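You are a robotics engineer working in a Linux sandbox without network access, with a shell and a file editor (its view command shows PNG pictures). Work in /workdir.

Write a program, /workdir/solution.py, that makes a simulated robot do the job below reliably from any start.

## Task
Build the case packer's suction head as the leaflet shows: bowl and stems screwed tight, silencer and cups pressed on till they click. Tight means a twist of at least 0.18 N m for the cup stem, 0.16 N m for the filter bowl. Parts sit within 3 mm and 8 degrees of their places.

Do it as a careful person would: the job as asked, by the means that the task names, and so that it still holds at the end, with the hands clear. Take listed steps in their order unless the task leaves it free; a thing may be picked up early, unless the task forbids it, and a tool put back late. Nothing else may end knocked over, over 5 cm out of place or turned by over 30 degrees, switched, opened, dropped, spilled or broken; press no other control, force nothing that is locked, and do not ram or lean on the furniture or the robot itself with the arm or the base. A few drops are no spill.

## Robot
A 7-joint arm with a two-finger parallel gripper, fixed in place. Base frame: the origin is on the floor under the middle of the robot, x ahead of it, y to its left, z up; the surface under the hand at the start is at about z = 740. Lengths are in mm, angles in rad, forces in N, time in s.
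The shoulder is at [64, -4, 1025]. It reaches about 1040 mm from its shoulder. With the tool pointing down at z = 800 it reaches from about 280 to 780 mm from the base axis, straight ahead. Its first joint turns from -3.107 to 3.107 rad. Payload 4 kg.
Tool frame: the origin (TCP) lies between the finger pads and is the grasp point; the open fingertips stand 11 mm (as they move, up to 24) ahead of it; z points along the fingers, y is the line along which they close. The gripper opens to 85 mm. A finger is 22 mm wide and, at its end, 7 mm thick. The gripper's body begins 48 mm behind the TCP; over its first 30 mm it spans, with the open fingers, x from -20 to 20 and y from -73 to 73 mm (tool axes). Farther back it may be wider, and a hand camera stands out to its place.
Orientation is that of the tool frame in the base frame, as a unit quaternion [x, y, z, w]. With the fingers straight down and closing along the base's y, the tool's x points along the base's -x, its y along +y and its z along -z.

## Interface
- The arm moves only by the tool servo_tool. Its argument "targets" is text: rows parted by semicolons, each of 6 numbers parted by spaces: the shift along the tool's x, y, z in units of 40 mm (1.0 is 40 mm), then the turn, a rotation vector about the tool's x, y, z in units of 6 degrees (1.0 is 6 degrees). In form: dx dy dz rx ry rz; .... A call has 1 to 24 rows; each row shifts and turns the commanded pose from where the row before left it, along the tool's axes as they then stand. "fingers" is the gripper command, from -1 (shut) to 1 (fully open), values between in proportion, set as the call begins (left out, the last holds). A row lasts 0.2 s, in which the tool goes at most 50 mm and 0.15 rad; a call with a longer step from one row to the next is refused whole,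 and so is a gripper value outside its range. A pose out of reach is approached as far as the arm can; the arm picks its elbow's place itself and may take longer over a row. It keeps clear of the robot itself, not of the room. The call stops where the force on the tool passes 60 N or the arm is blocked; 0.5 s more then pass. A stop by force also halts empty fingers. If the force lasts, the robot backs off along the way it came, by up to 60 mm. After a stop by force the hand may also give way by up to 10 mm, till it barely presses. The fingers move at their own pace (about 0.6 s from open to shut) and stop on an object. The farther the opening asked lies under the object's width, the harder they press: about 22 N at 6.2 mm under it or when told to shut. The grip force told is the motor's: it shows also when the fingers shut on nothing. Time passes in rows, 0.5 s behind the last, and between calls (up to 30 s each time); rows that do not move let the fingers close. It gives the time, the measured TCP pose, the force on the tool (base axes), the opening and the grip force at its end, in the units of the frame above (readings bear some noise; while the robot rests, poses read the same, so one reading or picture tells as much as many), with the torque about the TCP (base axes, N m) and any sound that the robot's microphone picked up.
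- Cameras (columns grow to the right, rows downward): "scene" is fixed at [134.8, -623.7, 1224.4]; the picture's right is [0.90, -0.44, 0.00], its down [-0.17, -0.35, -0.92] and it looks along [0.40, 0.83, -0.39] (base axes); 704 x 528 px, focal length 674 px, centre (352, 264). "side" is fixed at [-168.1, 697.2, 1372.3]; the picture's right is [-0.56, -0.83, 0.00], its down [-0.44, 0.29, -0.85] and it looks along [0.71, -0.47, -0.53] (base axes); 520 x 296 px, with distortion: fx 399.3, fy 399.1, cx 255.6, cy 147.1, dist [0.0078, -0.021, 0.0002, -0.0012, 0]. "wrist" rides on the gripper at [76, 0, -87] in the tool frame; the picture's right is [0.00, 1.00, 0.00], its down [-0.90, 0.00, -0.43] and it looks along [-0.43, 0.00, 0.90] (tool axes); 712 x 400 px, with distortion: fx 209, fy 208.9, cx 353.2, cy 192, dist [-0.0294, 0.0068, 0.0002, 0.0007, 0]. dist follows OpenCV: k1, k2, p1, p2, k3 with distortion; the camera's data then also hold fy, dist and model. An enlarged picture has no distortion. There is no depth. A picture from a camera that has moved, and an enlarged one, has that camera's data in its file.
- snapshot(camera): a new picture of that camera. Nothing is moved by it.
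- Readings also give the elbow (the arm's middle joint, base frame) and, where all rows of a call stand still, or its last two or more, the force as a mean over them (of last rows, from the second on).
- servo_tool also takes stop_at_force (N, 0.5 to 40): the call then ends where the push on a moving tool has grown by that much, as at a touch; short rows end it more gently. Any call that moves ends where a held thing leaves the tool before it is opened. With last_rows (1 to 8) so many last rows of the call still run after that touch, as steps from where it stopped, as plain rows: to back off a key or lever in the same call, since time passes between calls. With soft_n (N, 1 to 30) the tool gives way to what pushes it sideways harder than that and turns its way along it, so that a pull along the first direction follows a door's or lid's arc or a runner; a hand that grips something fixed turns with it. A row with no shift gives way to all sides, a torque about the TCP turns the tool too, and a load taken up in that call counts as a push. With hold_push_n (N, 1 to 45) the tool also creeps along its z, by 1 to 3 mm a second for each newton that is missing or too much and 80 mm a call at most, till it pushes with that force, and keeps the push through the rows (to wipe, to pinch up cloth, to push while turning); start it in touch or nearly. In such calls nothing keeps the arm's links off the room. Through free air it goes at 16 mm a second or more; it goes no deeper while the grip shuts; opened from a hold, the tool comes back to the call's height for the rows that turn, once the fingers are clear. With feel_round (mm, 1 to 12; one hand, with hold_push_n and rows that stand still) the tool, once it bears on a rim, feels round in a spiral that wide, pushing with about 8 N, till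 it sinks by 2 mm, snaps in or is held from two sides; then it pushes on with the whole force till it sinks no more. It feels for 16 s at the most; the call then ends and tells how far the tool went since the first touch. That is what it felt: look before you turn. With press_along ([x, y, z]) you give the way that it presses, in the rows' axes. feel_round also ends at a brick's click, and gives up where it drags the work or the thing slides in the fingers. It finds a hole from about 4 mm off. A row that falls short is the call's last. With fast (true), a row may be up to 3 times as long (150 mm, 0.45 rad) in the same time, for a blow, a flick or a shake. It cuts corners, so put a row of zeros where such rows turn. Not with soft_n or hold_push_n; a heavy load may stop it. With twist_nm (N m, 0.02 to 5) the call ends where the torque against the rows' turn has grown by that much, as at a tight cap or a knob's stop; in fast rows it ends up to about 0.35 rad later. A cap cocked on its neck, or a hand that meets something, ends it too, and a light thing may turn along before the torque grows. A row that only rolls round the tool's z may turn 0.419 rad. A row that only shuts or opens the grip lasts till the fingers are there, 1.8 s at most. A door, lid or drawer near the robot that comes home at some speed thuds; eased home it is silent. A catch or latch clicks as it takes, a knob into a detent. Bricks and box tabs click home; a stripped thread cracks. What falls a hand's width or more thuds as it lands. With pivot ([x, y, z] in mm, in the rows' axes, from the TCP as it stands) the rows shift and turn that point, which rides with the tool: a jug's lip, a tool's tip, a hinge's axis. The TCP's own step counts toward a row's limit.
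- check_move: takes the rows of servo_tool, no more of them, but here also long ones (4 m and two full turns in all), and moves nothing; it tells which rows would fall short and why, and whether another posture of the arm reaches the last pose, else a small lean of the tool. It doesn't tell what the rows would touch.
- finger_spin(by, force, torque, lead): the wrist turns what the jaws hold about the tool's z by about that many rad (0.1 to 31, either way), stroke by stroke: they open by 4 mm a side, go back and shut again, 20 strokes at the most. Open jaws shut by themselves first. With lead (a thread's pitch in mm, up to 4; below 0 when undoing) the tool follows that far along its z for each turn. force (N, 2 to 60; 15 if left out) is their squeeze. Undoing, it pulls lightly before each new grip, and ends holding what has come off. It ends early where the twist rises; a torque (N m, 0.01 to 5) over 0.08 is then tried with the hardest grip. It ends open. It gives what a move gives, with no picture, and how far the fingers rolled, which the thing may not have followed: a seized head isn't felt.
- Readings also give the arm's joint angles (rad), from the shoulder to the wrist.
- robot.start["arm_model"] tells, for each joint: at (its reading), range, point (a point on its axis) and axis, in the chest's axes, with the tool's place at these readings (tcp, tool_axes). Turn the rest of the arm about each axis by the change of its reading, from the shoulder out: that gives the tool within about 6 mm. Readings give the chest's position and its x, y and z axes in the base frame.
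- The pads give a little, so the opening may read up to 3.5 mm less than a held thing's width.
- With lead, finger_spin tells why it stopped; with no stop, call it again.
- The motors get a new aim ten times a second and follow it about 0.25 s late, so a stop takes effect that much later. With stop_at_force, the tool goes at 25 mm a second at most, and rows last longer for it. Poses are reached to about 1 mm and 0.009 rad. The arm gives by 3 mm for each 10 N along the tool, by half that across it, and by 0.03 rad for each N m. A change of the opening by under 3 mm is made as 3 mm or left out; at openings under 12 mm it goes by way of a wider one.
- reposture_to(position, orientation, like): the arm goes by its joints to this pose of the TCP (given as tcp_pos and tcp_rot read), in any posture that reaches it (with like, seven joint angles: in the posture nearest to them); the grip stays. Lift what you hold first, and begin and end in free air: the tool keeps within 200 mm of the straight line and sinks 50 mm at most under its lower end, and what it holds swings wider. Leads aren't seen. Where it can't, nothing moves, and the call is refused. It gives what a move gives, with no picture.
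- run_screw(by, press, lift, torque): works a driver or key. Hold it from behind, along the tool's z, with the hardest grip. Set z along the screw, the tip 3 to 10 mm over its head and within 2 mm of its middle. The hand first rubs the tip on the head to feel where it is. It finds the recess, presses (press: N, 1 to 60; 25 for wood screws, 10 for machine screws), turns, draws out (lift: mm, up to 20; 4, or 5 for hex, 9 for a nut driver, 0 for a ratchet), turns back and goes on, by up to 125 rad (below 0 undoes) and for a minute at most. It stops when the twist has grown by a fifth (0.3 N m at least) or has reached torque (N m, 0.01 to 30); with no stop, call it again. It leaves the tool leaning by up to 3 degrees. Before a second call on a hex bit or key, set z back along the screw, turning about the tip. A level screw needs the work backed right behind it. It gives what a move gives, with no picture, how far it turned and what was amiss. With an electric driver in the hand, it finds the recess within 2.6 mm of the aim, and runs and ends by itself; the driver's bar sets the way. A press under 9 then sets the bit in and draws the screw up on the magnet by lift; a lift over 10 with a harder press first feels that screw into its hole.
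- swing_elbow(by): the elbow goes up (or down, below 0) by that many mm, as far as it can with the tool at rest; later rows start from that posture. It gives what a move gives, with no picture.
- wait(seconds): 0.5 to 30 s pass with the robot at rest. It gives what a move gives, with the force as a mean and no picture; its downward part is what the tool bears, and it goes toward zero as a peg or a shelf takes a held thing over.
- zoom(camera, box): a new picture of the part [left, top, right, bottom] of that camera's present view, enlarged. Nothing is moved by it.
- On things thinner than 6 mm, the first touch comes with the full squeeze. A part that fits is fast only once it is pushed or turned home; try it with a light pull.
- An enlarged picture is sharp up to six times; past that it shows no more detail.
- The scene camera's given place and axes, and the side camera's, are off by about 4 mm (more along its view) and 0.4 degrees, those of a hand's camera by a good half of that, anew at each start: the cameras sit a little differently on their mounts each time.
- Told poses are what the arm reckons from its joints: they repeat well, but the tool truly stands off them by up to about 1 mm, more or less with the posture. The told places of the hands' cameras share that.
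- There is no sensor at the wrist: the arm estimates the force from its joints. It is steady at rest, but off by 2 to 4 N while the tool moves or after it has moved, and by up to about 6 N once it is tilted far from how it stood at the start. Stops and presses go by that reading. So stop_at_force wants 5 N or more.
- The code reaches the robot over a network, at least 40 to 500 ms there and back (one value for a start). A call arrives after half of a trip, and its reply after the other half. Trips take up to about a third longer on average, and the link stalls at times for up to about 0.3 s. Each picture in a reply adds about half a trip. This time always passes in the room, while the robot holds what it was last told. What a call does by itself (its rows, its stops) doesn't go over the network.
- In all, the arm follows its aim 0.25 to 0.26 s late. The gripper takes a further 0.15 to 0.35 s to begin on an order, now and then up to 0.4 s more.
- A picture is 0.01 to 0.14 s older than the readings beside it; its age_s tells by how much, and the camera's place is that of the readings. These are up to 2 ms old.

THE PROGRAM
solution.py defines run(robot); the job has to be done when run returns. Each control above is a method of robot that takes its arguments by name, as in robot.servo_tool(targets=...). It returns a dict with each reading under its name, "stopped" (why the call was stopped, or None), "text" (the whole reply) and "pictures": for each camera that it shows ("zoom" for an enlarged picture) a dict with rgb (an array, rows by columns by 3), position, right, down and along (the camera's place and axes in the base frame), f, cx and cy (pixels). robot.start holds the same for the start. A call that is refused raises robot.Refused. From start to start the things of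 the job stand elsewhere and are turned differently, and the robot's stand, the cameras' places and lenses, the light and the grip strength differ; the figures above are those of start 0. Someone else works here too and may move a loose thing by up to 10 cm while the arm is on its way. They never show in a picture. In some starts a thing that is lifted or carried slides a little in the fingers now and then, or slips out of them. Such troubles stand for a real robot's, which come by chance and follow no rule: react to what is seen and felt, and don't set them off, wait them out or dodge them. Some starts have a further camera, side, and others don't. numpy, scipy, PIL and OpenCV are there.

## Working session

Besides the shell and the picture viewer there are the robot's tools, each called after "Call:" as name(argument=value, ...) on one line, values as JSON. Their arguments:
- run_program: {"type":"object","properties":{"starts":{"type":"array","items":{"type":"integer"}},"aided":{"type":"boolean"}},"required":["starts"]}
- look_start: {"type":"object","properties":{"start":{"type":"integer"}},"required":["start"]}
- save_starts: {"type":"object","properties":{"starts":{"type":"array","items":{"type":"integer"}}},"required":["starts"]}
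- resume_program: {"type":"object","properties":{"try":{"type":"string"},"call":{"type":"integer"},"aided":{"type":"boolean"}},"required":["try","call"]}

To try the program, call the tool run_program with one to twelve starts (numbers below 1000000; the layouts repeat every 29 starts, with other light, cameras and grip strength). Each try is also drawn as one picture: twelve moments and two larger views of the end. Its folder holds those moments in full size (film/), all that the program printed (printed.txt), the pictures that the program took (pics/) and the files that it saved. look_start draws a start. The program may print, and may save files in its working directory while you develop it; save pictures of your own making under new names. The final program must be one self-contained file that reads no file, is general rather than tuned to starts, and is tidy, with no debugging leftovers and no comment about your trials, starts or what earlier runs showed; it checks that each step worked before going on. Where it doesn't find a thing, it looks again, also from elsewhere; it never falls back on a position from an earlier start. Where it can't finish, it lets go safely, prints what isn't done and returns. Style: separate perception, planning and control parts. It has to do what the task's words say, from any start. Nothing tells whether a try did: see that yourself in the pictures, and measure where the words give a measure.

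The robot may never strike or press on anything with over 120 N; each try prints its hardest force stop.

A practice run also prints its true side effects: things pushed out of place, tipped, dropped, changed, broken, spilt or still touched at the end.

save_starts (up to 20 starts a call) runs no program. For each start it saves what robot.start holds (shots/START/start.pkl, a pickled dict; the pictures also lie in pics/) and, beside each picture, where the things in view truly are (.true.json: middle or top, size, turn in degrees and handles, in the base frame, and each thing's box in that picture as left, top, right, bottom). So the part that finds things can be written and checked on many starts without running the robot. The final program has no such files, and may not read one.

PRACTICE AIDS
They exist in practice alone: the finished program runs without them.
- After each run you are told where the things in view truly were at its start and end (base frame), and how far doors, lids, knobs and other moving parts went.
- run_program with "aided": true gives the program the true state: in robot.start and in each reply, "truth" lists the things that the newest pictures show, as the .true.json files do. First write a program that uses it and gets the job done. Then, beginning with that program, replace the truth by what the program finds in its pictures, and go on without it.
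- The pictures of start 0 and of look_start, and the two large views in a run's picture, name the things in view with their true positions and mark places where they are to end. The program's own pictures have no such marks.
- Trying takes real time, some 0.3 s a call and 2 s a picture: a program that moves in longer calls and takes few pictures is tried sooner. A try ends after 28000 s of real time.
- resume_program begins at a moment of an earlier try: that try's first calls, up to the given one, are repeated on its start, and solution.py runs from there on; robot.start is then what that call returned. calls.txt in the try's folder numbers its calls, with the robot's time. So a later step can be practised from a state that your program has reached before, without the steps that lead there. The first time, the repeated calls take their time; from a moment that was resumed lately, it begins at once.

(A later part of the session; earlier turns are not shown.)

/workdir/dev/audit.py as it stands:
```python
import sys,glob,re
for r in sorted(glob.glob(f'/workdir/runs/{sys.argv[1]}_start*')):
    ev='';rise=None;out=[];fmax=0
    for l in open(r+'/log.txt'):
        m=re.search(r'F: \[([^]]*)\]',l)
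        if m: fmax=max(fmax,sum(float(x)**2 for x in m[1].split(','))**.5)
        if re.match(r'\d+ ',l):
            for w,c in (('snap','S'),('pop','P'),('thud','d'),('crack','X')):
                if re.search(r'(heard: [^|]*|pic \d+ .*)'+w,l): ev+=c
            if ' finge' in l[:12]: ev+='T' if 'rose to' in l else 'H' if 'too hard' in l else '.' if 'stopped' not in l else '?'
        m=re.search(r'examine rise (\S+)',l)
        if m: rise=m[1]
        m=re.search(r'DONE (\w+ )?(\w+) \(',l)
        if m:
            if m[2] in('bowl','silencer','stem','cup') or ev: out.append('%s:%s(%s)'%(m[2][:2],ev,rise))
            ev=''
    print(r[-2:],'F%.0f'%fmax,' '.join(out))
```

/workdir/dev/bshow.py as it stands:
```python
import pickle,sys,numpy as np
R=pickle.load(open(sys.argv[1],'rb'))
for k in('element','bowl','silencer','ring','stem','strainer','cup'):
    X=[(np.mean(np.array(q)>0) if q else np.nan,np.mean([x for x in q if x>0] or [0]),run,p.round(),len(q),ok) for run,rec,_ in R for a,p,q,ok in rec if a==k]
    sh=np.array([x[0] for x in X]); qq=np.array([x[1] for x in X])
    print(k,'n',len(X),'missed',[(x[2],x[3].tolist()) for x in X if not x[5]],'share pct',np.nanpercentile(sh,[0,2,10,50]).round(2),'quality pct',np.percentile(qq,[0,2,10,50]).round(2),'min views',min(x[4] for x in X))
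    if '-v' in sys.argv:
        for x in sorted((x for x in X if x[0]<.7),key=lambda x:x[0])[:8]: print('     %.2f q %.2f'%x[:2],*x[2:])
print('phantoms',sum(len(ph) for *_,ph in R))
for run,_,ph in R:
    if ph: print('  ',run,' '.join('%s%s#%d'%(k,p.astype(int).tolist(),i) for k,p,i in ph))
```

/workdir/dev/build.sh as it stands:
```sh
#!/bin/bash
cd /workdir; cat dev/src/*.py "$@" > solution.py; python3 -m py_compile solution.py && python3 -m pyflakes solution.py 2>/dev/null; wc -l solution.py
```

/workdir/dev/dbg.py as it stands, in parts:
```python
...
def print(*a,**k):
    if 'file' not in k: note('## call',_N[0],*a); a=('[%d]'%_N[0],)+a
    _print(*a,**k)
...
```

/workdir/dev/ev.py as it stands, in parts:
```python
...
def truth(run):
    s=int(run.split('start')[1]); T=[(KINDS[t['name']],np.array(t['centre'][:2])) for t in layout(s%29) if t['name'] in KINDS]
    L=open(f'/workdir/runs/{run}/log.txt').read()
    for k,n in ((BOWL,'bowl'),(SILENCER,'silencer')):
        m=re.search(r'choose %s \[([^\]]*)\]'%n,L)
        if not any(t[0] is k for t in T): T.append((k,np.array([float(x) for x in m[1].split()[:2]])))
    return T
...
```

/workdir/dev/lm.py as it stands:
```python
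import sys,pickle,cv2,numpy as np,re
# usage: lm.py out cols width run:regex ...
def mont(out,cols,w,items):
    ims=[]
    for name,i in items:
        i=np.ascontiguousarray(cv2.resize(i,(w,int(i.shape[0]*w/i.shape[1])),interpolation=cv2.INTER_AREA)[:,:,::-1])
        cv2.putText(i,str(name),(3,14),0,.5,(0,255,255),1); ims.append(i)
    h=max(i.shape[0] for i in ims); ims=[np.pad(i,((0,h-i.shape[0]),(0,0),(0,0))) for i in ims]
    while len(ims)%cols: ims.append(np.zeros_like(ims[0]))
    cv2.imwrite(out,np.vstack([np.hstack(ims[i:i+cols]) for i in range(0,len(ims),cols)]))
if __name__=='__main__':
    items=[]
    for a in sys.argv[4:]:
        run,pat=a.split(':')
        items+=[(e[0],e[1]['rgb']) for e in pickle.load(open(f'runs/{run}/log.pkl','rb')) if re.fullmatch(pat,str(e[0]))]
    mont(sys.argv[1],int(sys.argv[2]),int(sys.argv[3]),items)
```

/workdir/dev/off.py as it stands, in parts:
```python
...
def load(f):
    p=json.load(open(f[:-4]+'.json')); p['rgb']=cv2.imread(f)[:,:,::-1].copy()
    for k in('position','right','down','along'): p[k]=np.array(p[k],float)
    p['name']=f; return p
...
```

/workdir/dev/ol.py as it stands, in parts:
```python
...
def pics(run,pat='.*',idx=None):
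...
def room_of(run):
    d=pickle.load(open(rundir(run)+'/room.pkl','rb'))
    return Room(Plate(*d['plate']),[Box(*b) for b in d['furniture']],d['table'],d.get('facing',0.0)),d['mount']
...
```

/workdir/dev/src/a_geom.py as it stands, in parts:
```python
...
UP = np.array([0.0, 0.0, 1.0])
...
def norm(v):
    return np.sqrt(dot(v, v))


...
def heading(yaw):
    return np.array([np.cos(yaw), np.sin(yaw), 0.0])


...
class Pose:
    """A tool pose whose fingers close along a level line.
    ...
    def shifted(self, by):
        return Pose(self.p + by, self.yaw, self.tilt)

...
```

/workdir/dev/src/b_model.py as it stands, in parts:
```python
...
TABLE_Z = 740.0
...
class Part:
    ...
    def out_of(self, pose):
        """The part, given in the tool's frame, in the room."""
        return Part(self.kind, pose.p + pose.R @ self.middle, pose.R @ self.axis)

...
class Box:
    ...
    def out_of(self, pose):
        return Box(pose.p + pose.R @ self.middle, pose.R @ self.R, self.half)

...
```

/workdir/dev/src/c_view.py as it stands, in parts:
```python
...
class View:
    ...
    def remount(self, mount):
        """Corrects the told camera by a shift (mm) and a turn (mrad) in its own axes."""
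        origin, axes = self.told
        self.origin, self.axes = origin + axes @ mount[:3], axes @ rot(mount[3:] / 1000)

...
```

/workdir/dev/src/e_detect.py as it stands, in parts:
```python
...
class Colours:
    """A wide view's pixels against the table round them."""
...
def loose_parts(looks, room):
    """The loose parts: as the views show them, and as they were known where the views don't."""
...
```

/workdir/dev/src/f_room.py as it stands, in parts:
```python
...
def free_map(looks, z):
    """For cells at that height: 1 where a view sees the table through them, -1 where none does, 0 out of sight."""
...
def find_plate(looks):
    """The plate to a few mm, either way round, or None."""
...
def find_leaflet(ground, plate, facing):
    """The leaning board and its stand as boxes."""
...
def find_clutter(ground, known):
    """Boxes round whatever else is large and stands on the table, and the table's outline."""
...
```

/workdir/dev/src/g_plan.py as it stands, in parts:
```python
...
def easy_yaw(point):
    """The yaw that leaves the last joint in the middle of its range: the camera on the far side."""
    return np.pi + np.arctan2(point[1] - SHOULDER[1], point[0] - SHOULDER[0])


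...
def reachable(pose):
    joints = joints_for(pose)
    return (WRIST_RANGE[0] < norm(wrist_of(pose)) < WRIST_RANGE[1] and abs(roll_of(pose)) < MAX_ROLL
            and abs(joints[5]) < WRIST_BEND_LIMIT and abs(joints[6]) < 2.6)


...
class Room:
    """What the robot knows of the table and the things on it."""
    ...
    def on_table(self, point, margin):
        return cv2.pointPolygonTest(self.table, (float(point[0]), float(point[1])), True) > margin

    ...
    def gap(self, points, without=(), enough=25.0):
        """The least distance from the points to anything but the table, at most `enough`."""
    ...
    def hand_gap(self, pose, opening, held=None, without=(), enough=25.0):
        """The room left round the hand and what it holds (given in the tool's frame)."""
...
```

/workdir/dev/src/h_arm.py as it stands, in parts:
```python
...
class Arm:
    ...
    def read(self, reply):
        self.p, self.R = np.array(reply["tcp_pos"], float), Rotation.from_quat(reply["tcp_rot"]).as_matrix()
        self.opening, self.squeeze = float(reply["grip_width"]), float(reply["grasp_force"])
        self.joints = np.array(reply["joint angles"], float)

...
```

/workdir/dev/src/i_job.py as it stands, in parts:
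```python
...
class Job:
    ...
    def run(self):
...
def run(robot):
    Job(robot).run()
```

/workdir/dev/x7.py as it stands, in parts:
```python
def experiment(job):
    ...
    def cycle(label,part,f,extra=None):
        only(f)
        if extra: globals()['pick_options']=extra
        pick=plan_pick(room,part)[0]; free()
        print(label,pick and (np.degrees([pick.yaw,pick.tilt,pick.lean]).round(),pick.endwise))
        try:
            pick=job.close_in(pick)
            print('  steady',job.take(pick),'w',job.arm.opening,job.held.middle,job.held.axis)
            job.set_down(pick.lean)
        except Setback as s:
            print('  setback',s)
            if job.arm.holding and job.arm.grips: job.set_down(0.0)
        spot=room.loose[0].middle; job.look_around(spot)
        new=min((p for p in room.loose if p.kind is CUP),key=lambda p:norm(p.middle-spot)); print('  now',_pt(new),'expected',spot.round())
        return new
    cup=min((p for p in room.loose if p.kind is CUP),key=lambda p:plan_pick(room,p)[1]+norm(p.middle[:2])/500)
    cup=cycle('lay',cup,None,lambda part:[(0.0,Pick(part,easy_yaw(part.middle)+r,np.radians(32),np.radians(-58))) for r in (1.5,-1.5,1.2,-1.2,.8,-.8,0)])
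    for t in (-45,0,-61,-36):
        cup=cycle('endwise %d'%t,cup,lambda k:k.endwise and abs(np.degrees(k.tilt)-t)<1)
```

```bash
cd /workdir; python3 dev/bshow.py /tmp/b3.pkl | tail -12; python3 - <<'EOF'
s=open('dev/x7.py').read()
s=s.replace("    cup=cycle('lay'","""    psd=plan_set_down
    def sideways(room,held,width,lean,start,shunned=()):
        best=None
        for az in np.radians(np.arange(-50,50,4)):
            for r in (560,600,640,680):
                spot=r*heading(room.facing+az)+(TABLE_Z+15)*UP
                for roll in (1.5,-1.5):
                    pose=Pose(spot,easy_yaw(spot)+roll,lean); resting=held.out_of(pose)
                    pose=pose.shifted(np.r_[(spot-resting.middle)[:2],TABLE_Z-resting.bottom])
                    if reachable(pose) and reachable(pose.shifted(60*UP)) and room.on_table(spot,90):
                        g=room.gap(np.array([spot,spot-100*heading(room.facing+az)]),enough=200)+room.hand_gap(pose,60)
                        if best is None or g>best[0]: best=(g,pose)
        return best[1]
    globals()['plan_set_down']=sideways
    cup=cycle('lay'""").replace("    for t in (-45,0,-61,-36):\n","    globals()['plan_set_down']=psd\n    for t in (-45,0,-54,0,-36):\n").replace("        try:\n            pick=job.close_in","        if not pick: return part\n        try:\n            pick=job.close_in")
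open('dev/x7.py','w').write(s)
EOF
dev/build.sh dev/dbg.py dev/x7.py
```

```text
2441 solution.pyTraceback (most recent call last):
  File "/workdir/dev/bshow.py", line 2, in <module>
    R=pickle.load(open(sys.argv[1],'rb'))
                  ~~~~^^^^^^^^^^^^^^^^^^
FileNotFoundError: [Errno 2] No such file or directory: '/tmp/b3.pkl'
```

Call:
run_program(starts=[105,106])

```text
start 105: the program ran to its end; ended at 122 s after 78 calls; force stops 0; side effects: none; picture: runs/043_start105/film.png
truly, at the start (base frame, mm): spacer ring middle [736.0, -101.0, 744.0], turned 123.0 degrees; dust strainer middle [545.0, -620.0, 749.0], turned -165.0 degrees; dust strainer middle [495.0, -202.0, 749.0], turned -4.0 degrees; spacer ring middle [776.0, 154.0, 744.0], turned -68.0 degrees; dust strainer middle [819.0, -476.0, 749.0], turned 28.0 degrees; spacer ring middle [693.0, 124.0, 744.0], turned 100.0 degrees; dust strainer middle [420.0, -542.0, 749.0], turned 158.0 degrees; filter element middle [588.0, 3.0, 758.0], turned 78.0 degrees; cup stem middle [673.0, 45.0, 752.0], turned -21.0 degrees; suction cup middle [438.0, -683.0, 759.0], turned 102.0 degrees; cup stem middle [575.0, 284.0, 752.0], turned 146.0 degrees; suction cup middle [670.0, -399.0, 759.0], turned 101.0 degrees; cup stem middle [417.0, 6.0, 752.0], turned 17.0 degrees; suction cup middle [354.0, -458.0, 759.0], turned -140.0 degrees; cup stem middle [606.0, 175.0, 752.0], turned -85.0 degrees; suction cup middle [500.0, -450.0, 759.0], turned 169.0 degrees
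truly, at the end (base frame, mm): spacer ring middle [736.0, -101.0, 744.0], turned 123.0 degrees; dust strainer middle [545.0, -620.0, 749.0], turned -165.0 degrees; dust strainer middle [495.0, -202.0, 749.0], turned -4.0 degrees; spacer ring middle [776.0, 154.0, 744.0], turned -68.0 degrees; dust strainer middle [819.0, -476.0, 749.0], turned 28.0 degrees; spacer ring middle [693.0, 124.0, 744.0], turned 100.0 degrees; dust strainer middle [420.0, -542.0, 749.0], turned 158.0 degrees; filter element middle [588.0, 3.0, 758.0], turned 78.0 degrees; cup stem middle [673.0, 45.0, 752.0], turned -21.0 degrees; suction cup middle [438.0, -683.0, 759.0], turned 102.0 degrees; cup stem middle [575.0, 284.0, 752.0], turned 146.0 degrees; suction cup middle [670.0, -399.0, 759.0], turned 101.0 degrees; cup stem middle [417.0, 6.0, 752.0], turned 17.0 degrees; suction cup middle [361.0, -542.0, 758.0], turned -177.0 degrees; cup stem middle [606.0, 175.0, 752.0], turned -85.0 degrees; suction cup middle [500.0, -450.0, 759.0], turned 169.0 degrees
[72] lay (array([169.,  32., -58.]), False)
[78] Traceback (most recent call last):
  File "solution.py", line 2390, in run
    try: (globals().get('experiment') or Job.run)(job)
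         ~~~~~~~~~~~~~~~~~~~~~~~~~~~~~~~~~~~~~~~~^^^^^
  File "solution.py", line 2438, in experiment
    cup=cycle('lay',cup,None,lambda part:[(0.0,Pick(part,easy_yaw(part.middle)+r,np.radians(32),np.radians(-58))) for r in (1.5,-1.5,1.2,-1.2,.8,-.8,0)])
  File "solution.py", line 2415, in cycle
    print('  steady',job.take(pick),'w',job.arm.opening,job.held.middle,job.held.axis)
                     ~~~~~~~~^^^^^^
  File "solution.py", line 2037, in take
    self.grasp(pick, lightly=pick.part.kind.soft and pick.ready_to_mount)
                             ^^^^^^^^^
AttributeError: 'NoneType' object has no attribute 'part'

real 138 s, cpu 27 s

start 106: the program ran to its end; ended at 145 s after 81 calls; force stops 0; side effects: pick cup3 is still touched; picture: runs/043_start106/film.png
truly, at the start (base frame, mm): spacer ring middle [766.0, 25.0, 744.0], turned 111.0 degrees; dust strainer middle [423.0, -398.0, 749.0], turned -41.0 degrees; spacer ring middle [697.0, 235.0, 744.0], turned -66.0 degrees; dust strainer middle [552.0, -295.0, 749.0], turned -70.0 degrees; spacer ring middle [634.0, 229.0, 744.0], turned -156.0 degrees; dust strainer middle [549.0, 68.0, 749.0], turned -23.0 degrees; spacer ring middle [352.0, 294.0, 744.0], turned -86.0 degrees; dust strainer middle [544.0, -57.0, 749.0], turned 86.0 degrees; filter element middle [794.0, 121.0, 758.0], turned -45.0 degrees; cup stem middle [515.0, 438.0, 752.0], turned 80.0 degrees; suction cup middle [724.0, -325.0, 759.0], turned -155.0 degrees; cup stem middle [652.0, 149.0, 752.0], turned 153.0 degrees; suction cup middle [612.0, -320.0, 759.0], turned -111.0 degrees; cup stem middle [594.0, 293.0, 752.0], turned 82.0 degrees; suction cup middle [619.0, -398.0, 759.0], turned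 -21.0 degrees; cup stem middle [554.0, 135.0, 752.0], turned 170.0 degrees
truly, at the end (base frame, mm): spacer ring middle [766.0, 25.0, 744.0], turned 111.0 degrees; dust strainer middle [423.0, -398.0, 749.0], turned -41.0 degrees; spacer ring middle [697.0, 235.0, 744.0], turned -66.0 degrees; dust strainer middle [552.0, -295.0, 749.0], turned -70.0 degrees; spacer ring middle [634.0, 229.0, 744.0], turned -156.0 degrees; dust strainer middle [549.0, 68.0, 749.0], turned -23.0 degrees; spacer ring middle [352.0, 294.0, 744.0], turned -86.0 degrees; dust strainer middle [544.0, -57.0, 749.0], turned 86.0 degrees; filter element middle [794.0, 121.0, 758.0], turned -45.0 degrees; cup stem middle [515.0, 438.0, 752.0], turned 80.0 degrees; suction cup middle [724.0, -325.0, 759.0], turned -155.0 degrees; cup stem middle [652.0, 149.0, 752.0], turned 153.0 degrees; suction cup middle [612.0, -320.0, 759.0], turned -111.0 degrees; cup stem middle [594.0, 293.0, 752.0], turned 82.0 degrees; suction cup middle [619.0, -398.0, 759.0], turned -21.0 degrees; cup stem middle [554.0, 135.0, 752.0], turned 170.0 degrees
[74] lay (array([161.,  32., -58.]), False)
[80]   steady True w 25.7 [ 7.03 -0.18 27.08] [-0.53  0.   -0.85]
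[81] Traceback (most recent call last):
  File "solution.py", line 2390, in run
    try: (globals().get('experiment') or Job.run)(job)
         ~~~~~~~~~~~~~~~~~~~~~~~~~~~~~~~~~~~~~~~~^^^^^
  File "solution.py", line 2438, in experiment
    cup=cycle('lay',cup,None,lambda part:[(0.0,Pick(part,easy_yaw(part.middle)+r,np.radians(32),np.radians(-58))) for r in (1.5,-1.5,1.2,-1.2,.8,-.8,0)])
  File "solution.py", line 2416, in cycle
    job.set_down(pick.lean)
    ~~~~~~~~~~~~^^^^^^^^^^^
  File "solution.py", line 2069, in set_down
    pose = self.hover(lean)
  File "solution.py", line 2055, in hover
    pose = plan_set_down(self.room, self.held, arm.opening, lean, arm.pose, self.shunned)
  File "solution.py", line 2436, in sideways
    return best[1]
           ~~~~^^^
TypeError: 'NoneType' object is not subscriptable

real 165 s, cpu 39 s
```

```bash
cd /workdir; python3 - <<'EOF'
s=open('dev/x7.py').read()
s=s.replace("for roll in (1.5,-1.5):","for roll in (1.5,-1.5,1.3,-1.3,1.1,-1.1,.9,-.9):").replace("+room.hand_gap(pose,60)\n","+room.hand_gap(pose,60)+100*abs(roll)\n")
open('dev/x7.py','w').write(s)
EOF
dev/build.sh dev/dbg.py dev/x7.py; cat /tmp/b3.log; pgrep -fa bench | head -3
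```

```text
2441 solution.py
```

Call:
run_program(starts=[106])

```text
start 106: the program ran to its end; ended at 265 s after 148 calls; force stops 0; side effects: none; picture: runs/044_start106/film.png
truly, at the start (base frame, mm): spacer ring middle [766.0, 25.0, 744.0], turned 111.0 degrees; dust strainer middle [423.0, -398.0, 749.0], turned -41.0 degrees; spacer ring middle [697.0, 235.0, 744.0], turned -66.0 degrees; dust strainer middle [552.0, -295.0, 749.0], turned -70.0 degrees; spacer ring middle [634.0, 229.0, 744.0], turned -156.0 degrees; dust strainer middle [549.0, 68.0, 749.0], turned -23.0 degrees; spacer ring middle [352.0, 294.0, 744.0], turned -86.0 degrees; dust strainer middle [544.0, -57.0, 749.0], turned 86.0 degrees; filter element middle [794.0, 121.0, 758.0], turned -45.0 degrees; cup stem middle [515.0, 438.0, 752.0], turned 80.0 degrees; suction cup middle [724.0, -325.0, 759.0], turned -155.0 degrees; cup stem middle [652.0, 149.0, 752.0], turned 153.0 degrees; suction cup middle [612.0, -320.0, 759.0], turned -111.0 degrees; cup stem middle [594.0, 293.0, 752.0], turned 82.0 degrees; suction cup middle [619.0, -398.0, 759.0], turned -21.0 degrees; cup stem middle [554.0, 135.0, 752.0], turned 170.0 degrees
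truly, at the end (base frame, mm): spacer ring middle [766.0, 25.0, 744.0], turned 111.0 degrees; dust strainer middle [423.0, -398.0, 749.0], turned -41.0 degrees; spacer ring middle [697.0, 235.0, 744.0], turned -66.0 degrees; dust strainer middle [552.0, -295.0, 749.0], turned -70.0 degrees; spacer ring middle [634.0, 229.0, 744.0], turned -156.0 degrees; dust strainer middle [549.0, 68.0, 749.0], turned -23.0 degrees; spacer ring middle [352.0, 294.0, 744.0], turned -86.0 degrees; dust strainer middle [544.0, -57.0, 749.0], turned 86.0 degrees; filter element middle [794.0, 121.0, 758.0], turned -45.0 degrees; cup stem middle [515.0, 438.0, 752.0], turned 80.0 degrees; suction cup middle [724.0, -325.0, 759.0], turned -155.0 degrees; cup stem middle [652.0, 149.0, 752.0], turned 153.0 degrees; suction cup middle [612.0, -320.0, 759.0], turned -111.0 degrees; cup stem middle [594.0, 293.0, 752.0], turned 82.0 degrees; suction cup middle [619.0, -398.0, 759.0], turned -21.0 degrees; cup stem middle [554.0, 135.0, 752.0], turned 170.0 degrees
[74] lay (array([161.,  32., -58.]), False)
[80]   steady True w 25.7 [ 6.6  -0.1  27.08] [-0.53  0.   -0.85]
[94]   now cup [ 416. -494.  759.] yaw180 expected [ 413. -488.  759.]
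[94] endwise -45 (array([450., -45., -45.]), True)
[100]   steady False w 25.9 [-0.98 -0.   17.35] [-0.  1. -0.]
[112]   now cup [ 369. -507.  759.] yaw-160 expected [ 368. -504.  759.]
[112] endwise 0 (array([110.,   0.,   0.]), True)
[118]   steady False w 25.9 [-0.28  0.   17.16] [-0.  1.  0.]
[130]   now cup [ 433. -221.  759.] yaw-120 expected [ 433. -219.  759.]
[130] endwise -54 None
[130] endwise 0 (array([150.,   0.,   0.]), True)
[136]   steady False w 25.7 [-0.12  0.   17.16] [-0.  1. -0.]
[148]   now cup [ 464. -151.  759.] up expected [ 462. -148.  759.]
[148] endwise -36 None
real 292 s, cpu 51 s
```

```bash
cd /workdir; ls -la /tmp/b3.pkl || timeout 570 python3 dev/bench.py /tmp/b3.pkl; python3 dev/bshow.py /tmp/b2.pkl | tail -12; python3 dev/bshow.py /tmp/b3.pkl | tail -12
```

```text
-rw-r--r-- 1 agent agent 212296 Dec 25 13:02 /tmp/b3.pkl
   029_start45 strainer[760, 44]#19
   030_start46 strainer[667, 202]#19 strainer[1043, -330]#20
   030_start59 bowl[1109, 158]#19 bowl[1113, 205]#20
   030_start61 element[890, 371]#19 element[900, 193]#20 element[907, 164]#21 bowl[898, 393]#22 silencer[535, -189]#23
   030_start62 strainer[662, 61]#19
   030_start64 strainer[1051, -368]#19 bowl[1056, -270]#20 strainer[1045, -452]#21 strainer[1044, -303]#22
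   031_start45 strainer[1047, -455]#19
   031_start61 silencer[534, -193]#19
   031_start69 strainer[1051, 231]#19 strainer[1044, -317]#20
   031_start71 strainer[720, -56]#19
   034_start28 element[957, 178]#19 silencer[580, -236]#20
   034_start53 strainer[524, 66]#19
   029_start45 strainer[760, 44]#19
   030_start46 strainer[665, 203]#19 element[1045, -289]#20 strainer[1042, -332]#21
   030_start59 bowl[1109, 158]#19 bowl[1113, 205]#20
   030_start61 element[890, 371]#19 element[901, 193]#20 element[907, 164]#21 bowl[897, 391]#22 silencer[535, -189]#23
   030_start64 strainer[1051, -368]#19 bowl[1056, -270]#20 strainer[1045, -452]#21 strainer[1044, -303]#22 strainer[795, 701]#23
   031_start45 strainer[1047, -455]#19
   031_start61 silencer[534, -193]#19
   031_start69 strainer[1044, -317]#19
   031_start71 strainer[718, -51]#19
   034_start27 strainer[935, 436]#19
   034_start28 element[957, 178]#19 silencer[580, -236]#20
   034_start53 strainer[524, 66]#19
```

```bash
cd /workdir; python3 dev/bshow.py /tmp/b2.pkl | head -9; python3 dev/bshow.py /tmp/b3.pkl | head -9; python3 dev/audit.py 035 | tail -30; python3 dev/spins.py 035 | tail -12; cat dev/bshow.py
```

```text
element n 60 missed [] share pct [0.67 0.84 0.86 1.  ] quality pct [0.71 0.73 0.75 0.84] min views 3
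bowl n 60 missed [] share pct [0.5  0.76 0.83 1.  ] quality pct [0.44 0.49 0.53 0.68] min views 1
silencer n 60 missed [] share pct [0.86 0.91 1.   1.  ] quality pct [0.43 0.44 0.48 0.55] min views 4
ring n 240 missed [] share pct [0.78 0.85 0.89 1.  ] quality pct [0.   0.57 0.67 0.76] min views 0
stem n 240 missed [] share pct [0.4 0.6 1.  1. ] quality pct [0.36 0.43 0.52 0.67] min views 2
strainer n 240 missed [] share pct [0.8  0.83 0.88 1.  ] quality pct [0.46 0.49 0.63 0.79] min views 1
cup n 240 missed [] share pct [0.67 0.75 0.86 1.  ] quality pct [0.   0.76 0.79 0.86] min views 0
phantoms 32
   027_start18 strainer[888, 295]#19 strainer[887, 321]#20
element n 60 missed [] share pct [0.67 0.84 0.87 1.  ] quality pct [0.69 0.69 0.74 0.84] min views 3
bowl n 60 missed [] share pct [0.67 0.75 0.83 1.  ] quality pct [0.44 0.49 0.56 0.69] min views 1
silencer n 60 missed [] share pct [0.86 0.91 1.   1.  ] quality pct [0.43 0.44 0.48 0.56] min views 4
ring n 240 missed [] share pct [0.78 0.85 0.89 1.  ] quality pct [0.   0.57 0.67 0.76] min views 0
stem n 240 missed [] share pct [0.4  0.62 1.   1.  ] quality pct [0.35 0.42 0.51 0.67] min views 2
strainer n 240 missed [] share pct [0.8  0.83 0.88 1.  ] quality pct [0.41 0.49 0.64 0.79] min views 1
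cup n 240 missed [] share pct [0.67 0.75 0.86 1.  ] quality pct [0.   0.76 0.79 0.86] min views 0
phantoms 31
   027_start18 strainer[887, 321]#19 strainer[890, 278]#20
00 F22 bo:.T(-0.2) si:S(-0.1) st:.T(-0.5) st:.T(-0.8) st:.T(-0.8) st:.T(-0.8) cu:S(-0.2) cu:S(-0.3) cu:S(-0.9) cu:S(2.1)
01 F13 bo:.T(-0.0) si:S(0.3) st:.T(0.1) st:.T(-0.2) st:.T(-0.1) st:..T(-0.2) cu:S(-0.4) cu:S(0.4) cu:S(0.3) cu:S(0.1)
05 F4 
06 F22 bo:.T(0.5) si:S(0.5) st:.T(0.2) st:.T(-0.1) st:.T(-0.1) st:.T(0.2) cu:S(0.6) cu:S(-0.1) cu:S(0.4)
84 F22 bo:.T(-0.5) si:S(0.3) st:.T(-0.8) st:.T(-0.3) st:.T(-0.3) st:.T(0.2) cu:S(-0.1) cu:S(0.3) cu:S(0.3) cu:S(0.8)
86 F23 bo:.T(-0.7) si:S(0.4) ri:d(-0.6) st:.T(-0.8) st:.T(-0.6) st:.T(-0.6) st:.T(-0.2) st:d(-1.0) cu:S(0.5) cu:S(0.5) cu:S(-0.0) cu:S(0.5)
89 F21 bo:.T(0.1) si:S(0.7) st:..T(0.1) st:..T(0.3) st:...T(0.3) st:.T(0.5) cu:S(0.2) cu:S(0.3) cu:S(0.8) cu:S(0.0)
90 F12 bo:.T(-0.3) si:S(0.7) st:.T(-0.3) st:.T(0.3) st:.T(-0.2) st:.T(-0.4) cu:S(0.0) cu:S(-0.5) cu:S(-0.5) cu:S(1.2)
92 F13 bo:.T(0.3) si:S(1.1) st:.T(-0.1) st:.T(0.0) st:.T(-0.0) st:.T(-0.1) cu:S(0.2) cu:S(0.3) cu:S(0.2) cu:S(0.6)
95 F21 bo:.T(0.1) si:S(0.8) st:.T(0.0) st:.T(-0.1) st:.T(-0.2) st:.T(-0.1) cu:S(0.1) cu:S(-0.3) cu:S(0.7) cu:S(-0.1)
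96 F12 bo:.T(0.2) si:S(0.0) st:.T(-0.1) st:.T(-0.5) st:.T(-0.4) st:.T(-0.2) cu:S(0.3) cu:S(0.6) cu:S(0.5) cu:S(0.1)
99 F22 bo:.T(-0.6) si:S(0.1) st:.T(-0.4) st:.T(-0.3) st:.T(-0.6) st:.T(-0.2) cu:S(0.2) cu:S(-0.1) cu:S(0.9) cu:S(-0.0)
115 Counter({'.': 60, 'T': 55})
0 24 29 Counter({1: 29}) rolled 11.1
24 28 1 Counter({1: 1}) rolled 15.9
28 34 16 Counter({1: 16}) rolled 15.9
34 50 20 Counter({1: 20}) rolled 15.8
import pickle,sys,numpy as np
R=pickle.load(open(sys.argv[1],'rb'))
for k in('element','bowl','silencer','ring','stem','strainer','cup'):
    X=[(np.mean(np.array(q)>0) if q else np.nan,np.mean([x for x in q if x>0] or [0]),run,p.round(),len(q),ok) for run,rec,_ in R for a,p,q,ok in rec if a==k]
    sh=np.array([x[0] for x in X]); qq=np.array([x[1] for x in X])
    print(k,'n',len(X),'missed',[(x[2],x[3].tolist()) for x in X if not x[5]],'share pct',np.nanpercentile(sh,[0,2,10,50]).round(2),'quality pct',np.percentile(qq,[0,2,10,50]).round(2),'min views',min(x[4] for x in X))
    if '-v' in sys.argv:
        for x in sorted((x for x in X if x[0]<.7),key=lambda x:x[0])[:8]: print('     %.2f q %.2f'%x[:2],*x[2:])
print('phantoms',sum(len(ph) for *_,ph in R))
for run,_,ph in R:
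    if ph: print('  ',run,' '.join('%s%s#%d'%(k,p.astype(int).tolist(),i) for k,p,i in ph))
```

```bash
cd /workdir; cat > /tmp/t18.py <<'EOF'
exec(open('/workdir/dev/ol.py').read())
from multiprocessing import Pool
T=pickle.load(open('/workdir/dev/truth.pkl','rb'))
def one(run):
    room0,mount=room_of(run); truth=T[int(run.split('start')[1])%29]
    vs=[v for v in pics(run,'overview') if 'face_table' not in v.e['name']][:27]
    for v in vs: v.remount(mount)
    looks=[(v,Colours(v)) for v in vs]
    plate=find_plate(looks)
    if not plate: return run+' NO PLATE'
    ground=free_map(looks,TABLE_Z); lf=find_leaflet(ground,plate,room0.facing); cl,table=find_clutter(ground,plate.boxes+lf)
    room=Room(room0.plate,lf+cl,table,room0.facing)
    parts=loose_parts(looks,room); name=lambda p:p.kind.name.split()[-1]
    miss=[(k,p.round()) for k,p in truth if not any(name(x)==k and norm(x.middle[:2]-p)<10 for x in parts)]
    return '%s plate err %.0f furn %d/%d parts %d miss %s'%(run,norm(plate.xy-room0.plate.xy),len(lf+cl),len(room0.furniture),len(parts),miss)
if __name__=='__main__':
    for s in Pool(2).map(one,['034_start28','034_start53','034_start54','030_start61','030_start62','030_start63'],1): print(s)
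EOF
for f in 1.28,1,0.82 0.78,1,1.22 0.9,1.12,0.9; do echo $f; FAKE=$f python3 /tmp/t18.py; done
```

```text
1.28,1,0.82
034_start28 plate err 0 furn 4/4 parts 20 miss []
034_start53 plate err 1 furn 4/4 parts 20 miss []
034_start54 plate err 2 furn 4/4 parts 19 miss []
030_start61 plate err 1 furn 4/4 parts 20 miss []
030_start62 plate err 1 furn 4/4 parts 20 miss []
030_start63 plate err 1 furn 5/5 parts 19 miss []
0.78,1,1.22
034_start28 plate err 0 furn 4/4 parts 20 miss []
034_start53 plate err 1 furn 4/4 parts 20 miss []
034_start54 plate err 2 furn 4/4 parts 19 miss []
030_start61 plate err 1 furn 4/4 parts 20 miss []
030_start62 plate err 1 furn 4/4 parts 20 miss []
030_start63 plate err 1 furn 5/5 parts 19 miss []
0.9,1.12,0.9
034_start28 plate err 0 furn 4/4 parts 23 miss []
034_start53 plate err 1 furn 4/4 parts 19 miss []
034_start54 plate err 2 furn 4/4 parts 19 miss []
030_start61 plate err 1 furn 4/4 parts 20 miss []
030_start62 plate err 1 furn 4/4 parts 20 miss []
030_start63 plate err 1 furn 5/5 parts 19 miss []
```

```bash
cd /workdir; cp -r dev/src dev/src_bak10; awk 'length>120' dev/src/*.py; dev/build.sh dev/dbg.py
```

```text
2395 solution.py
```

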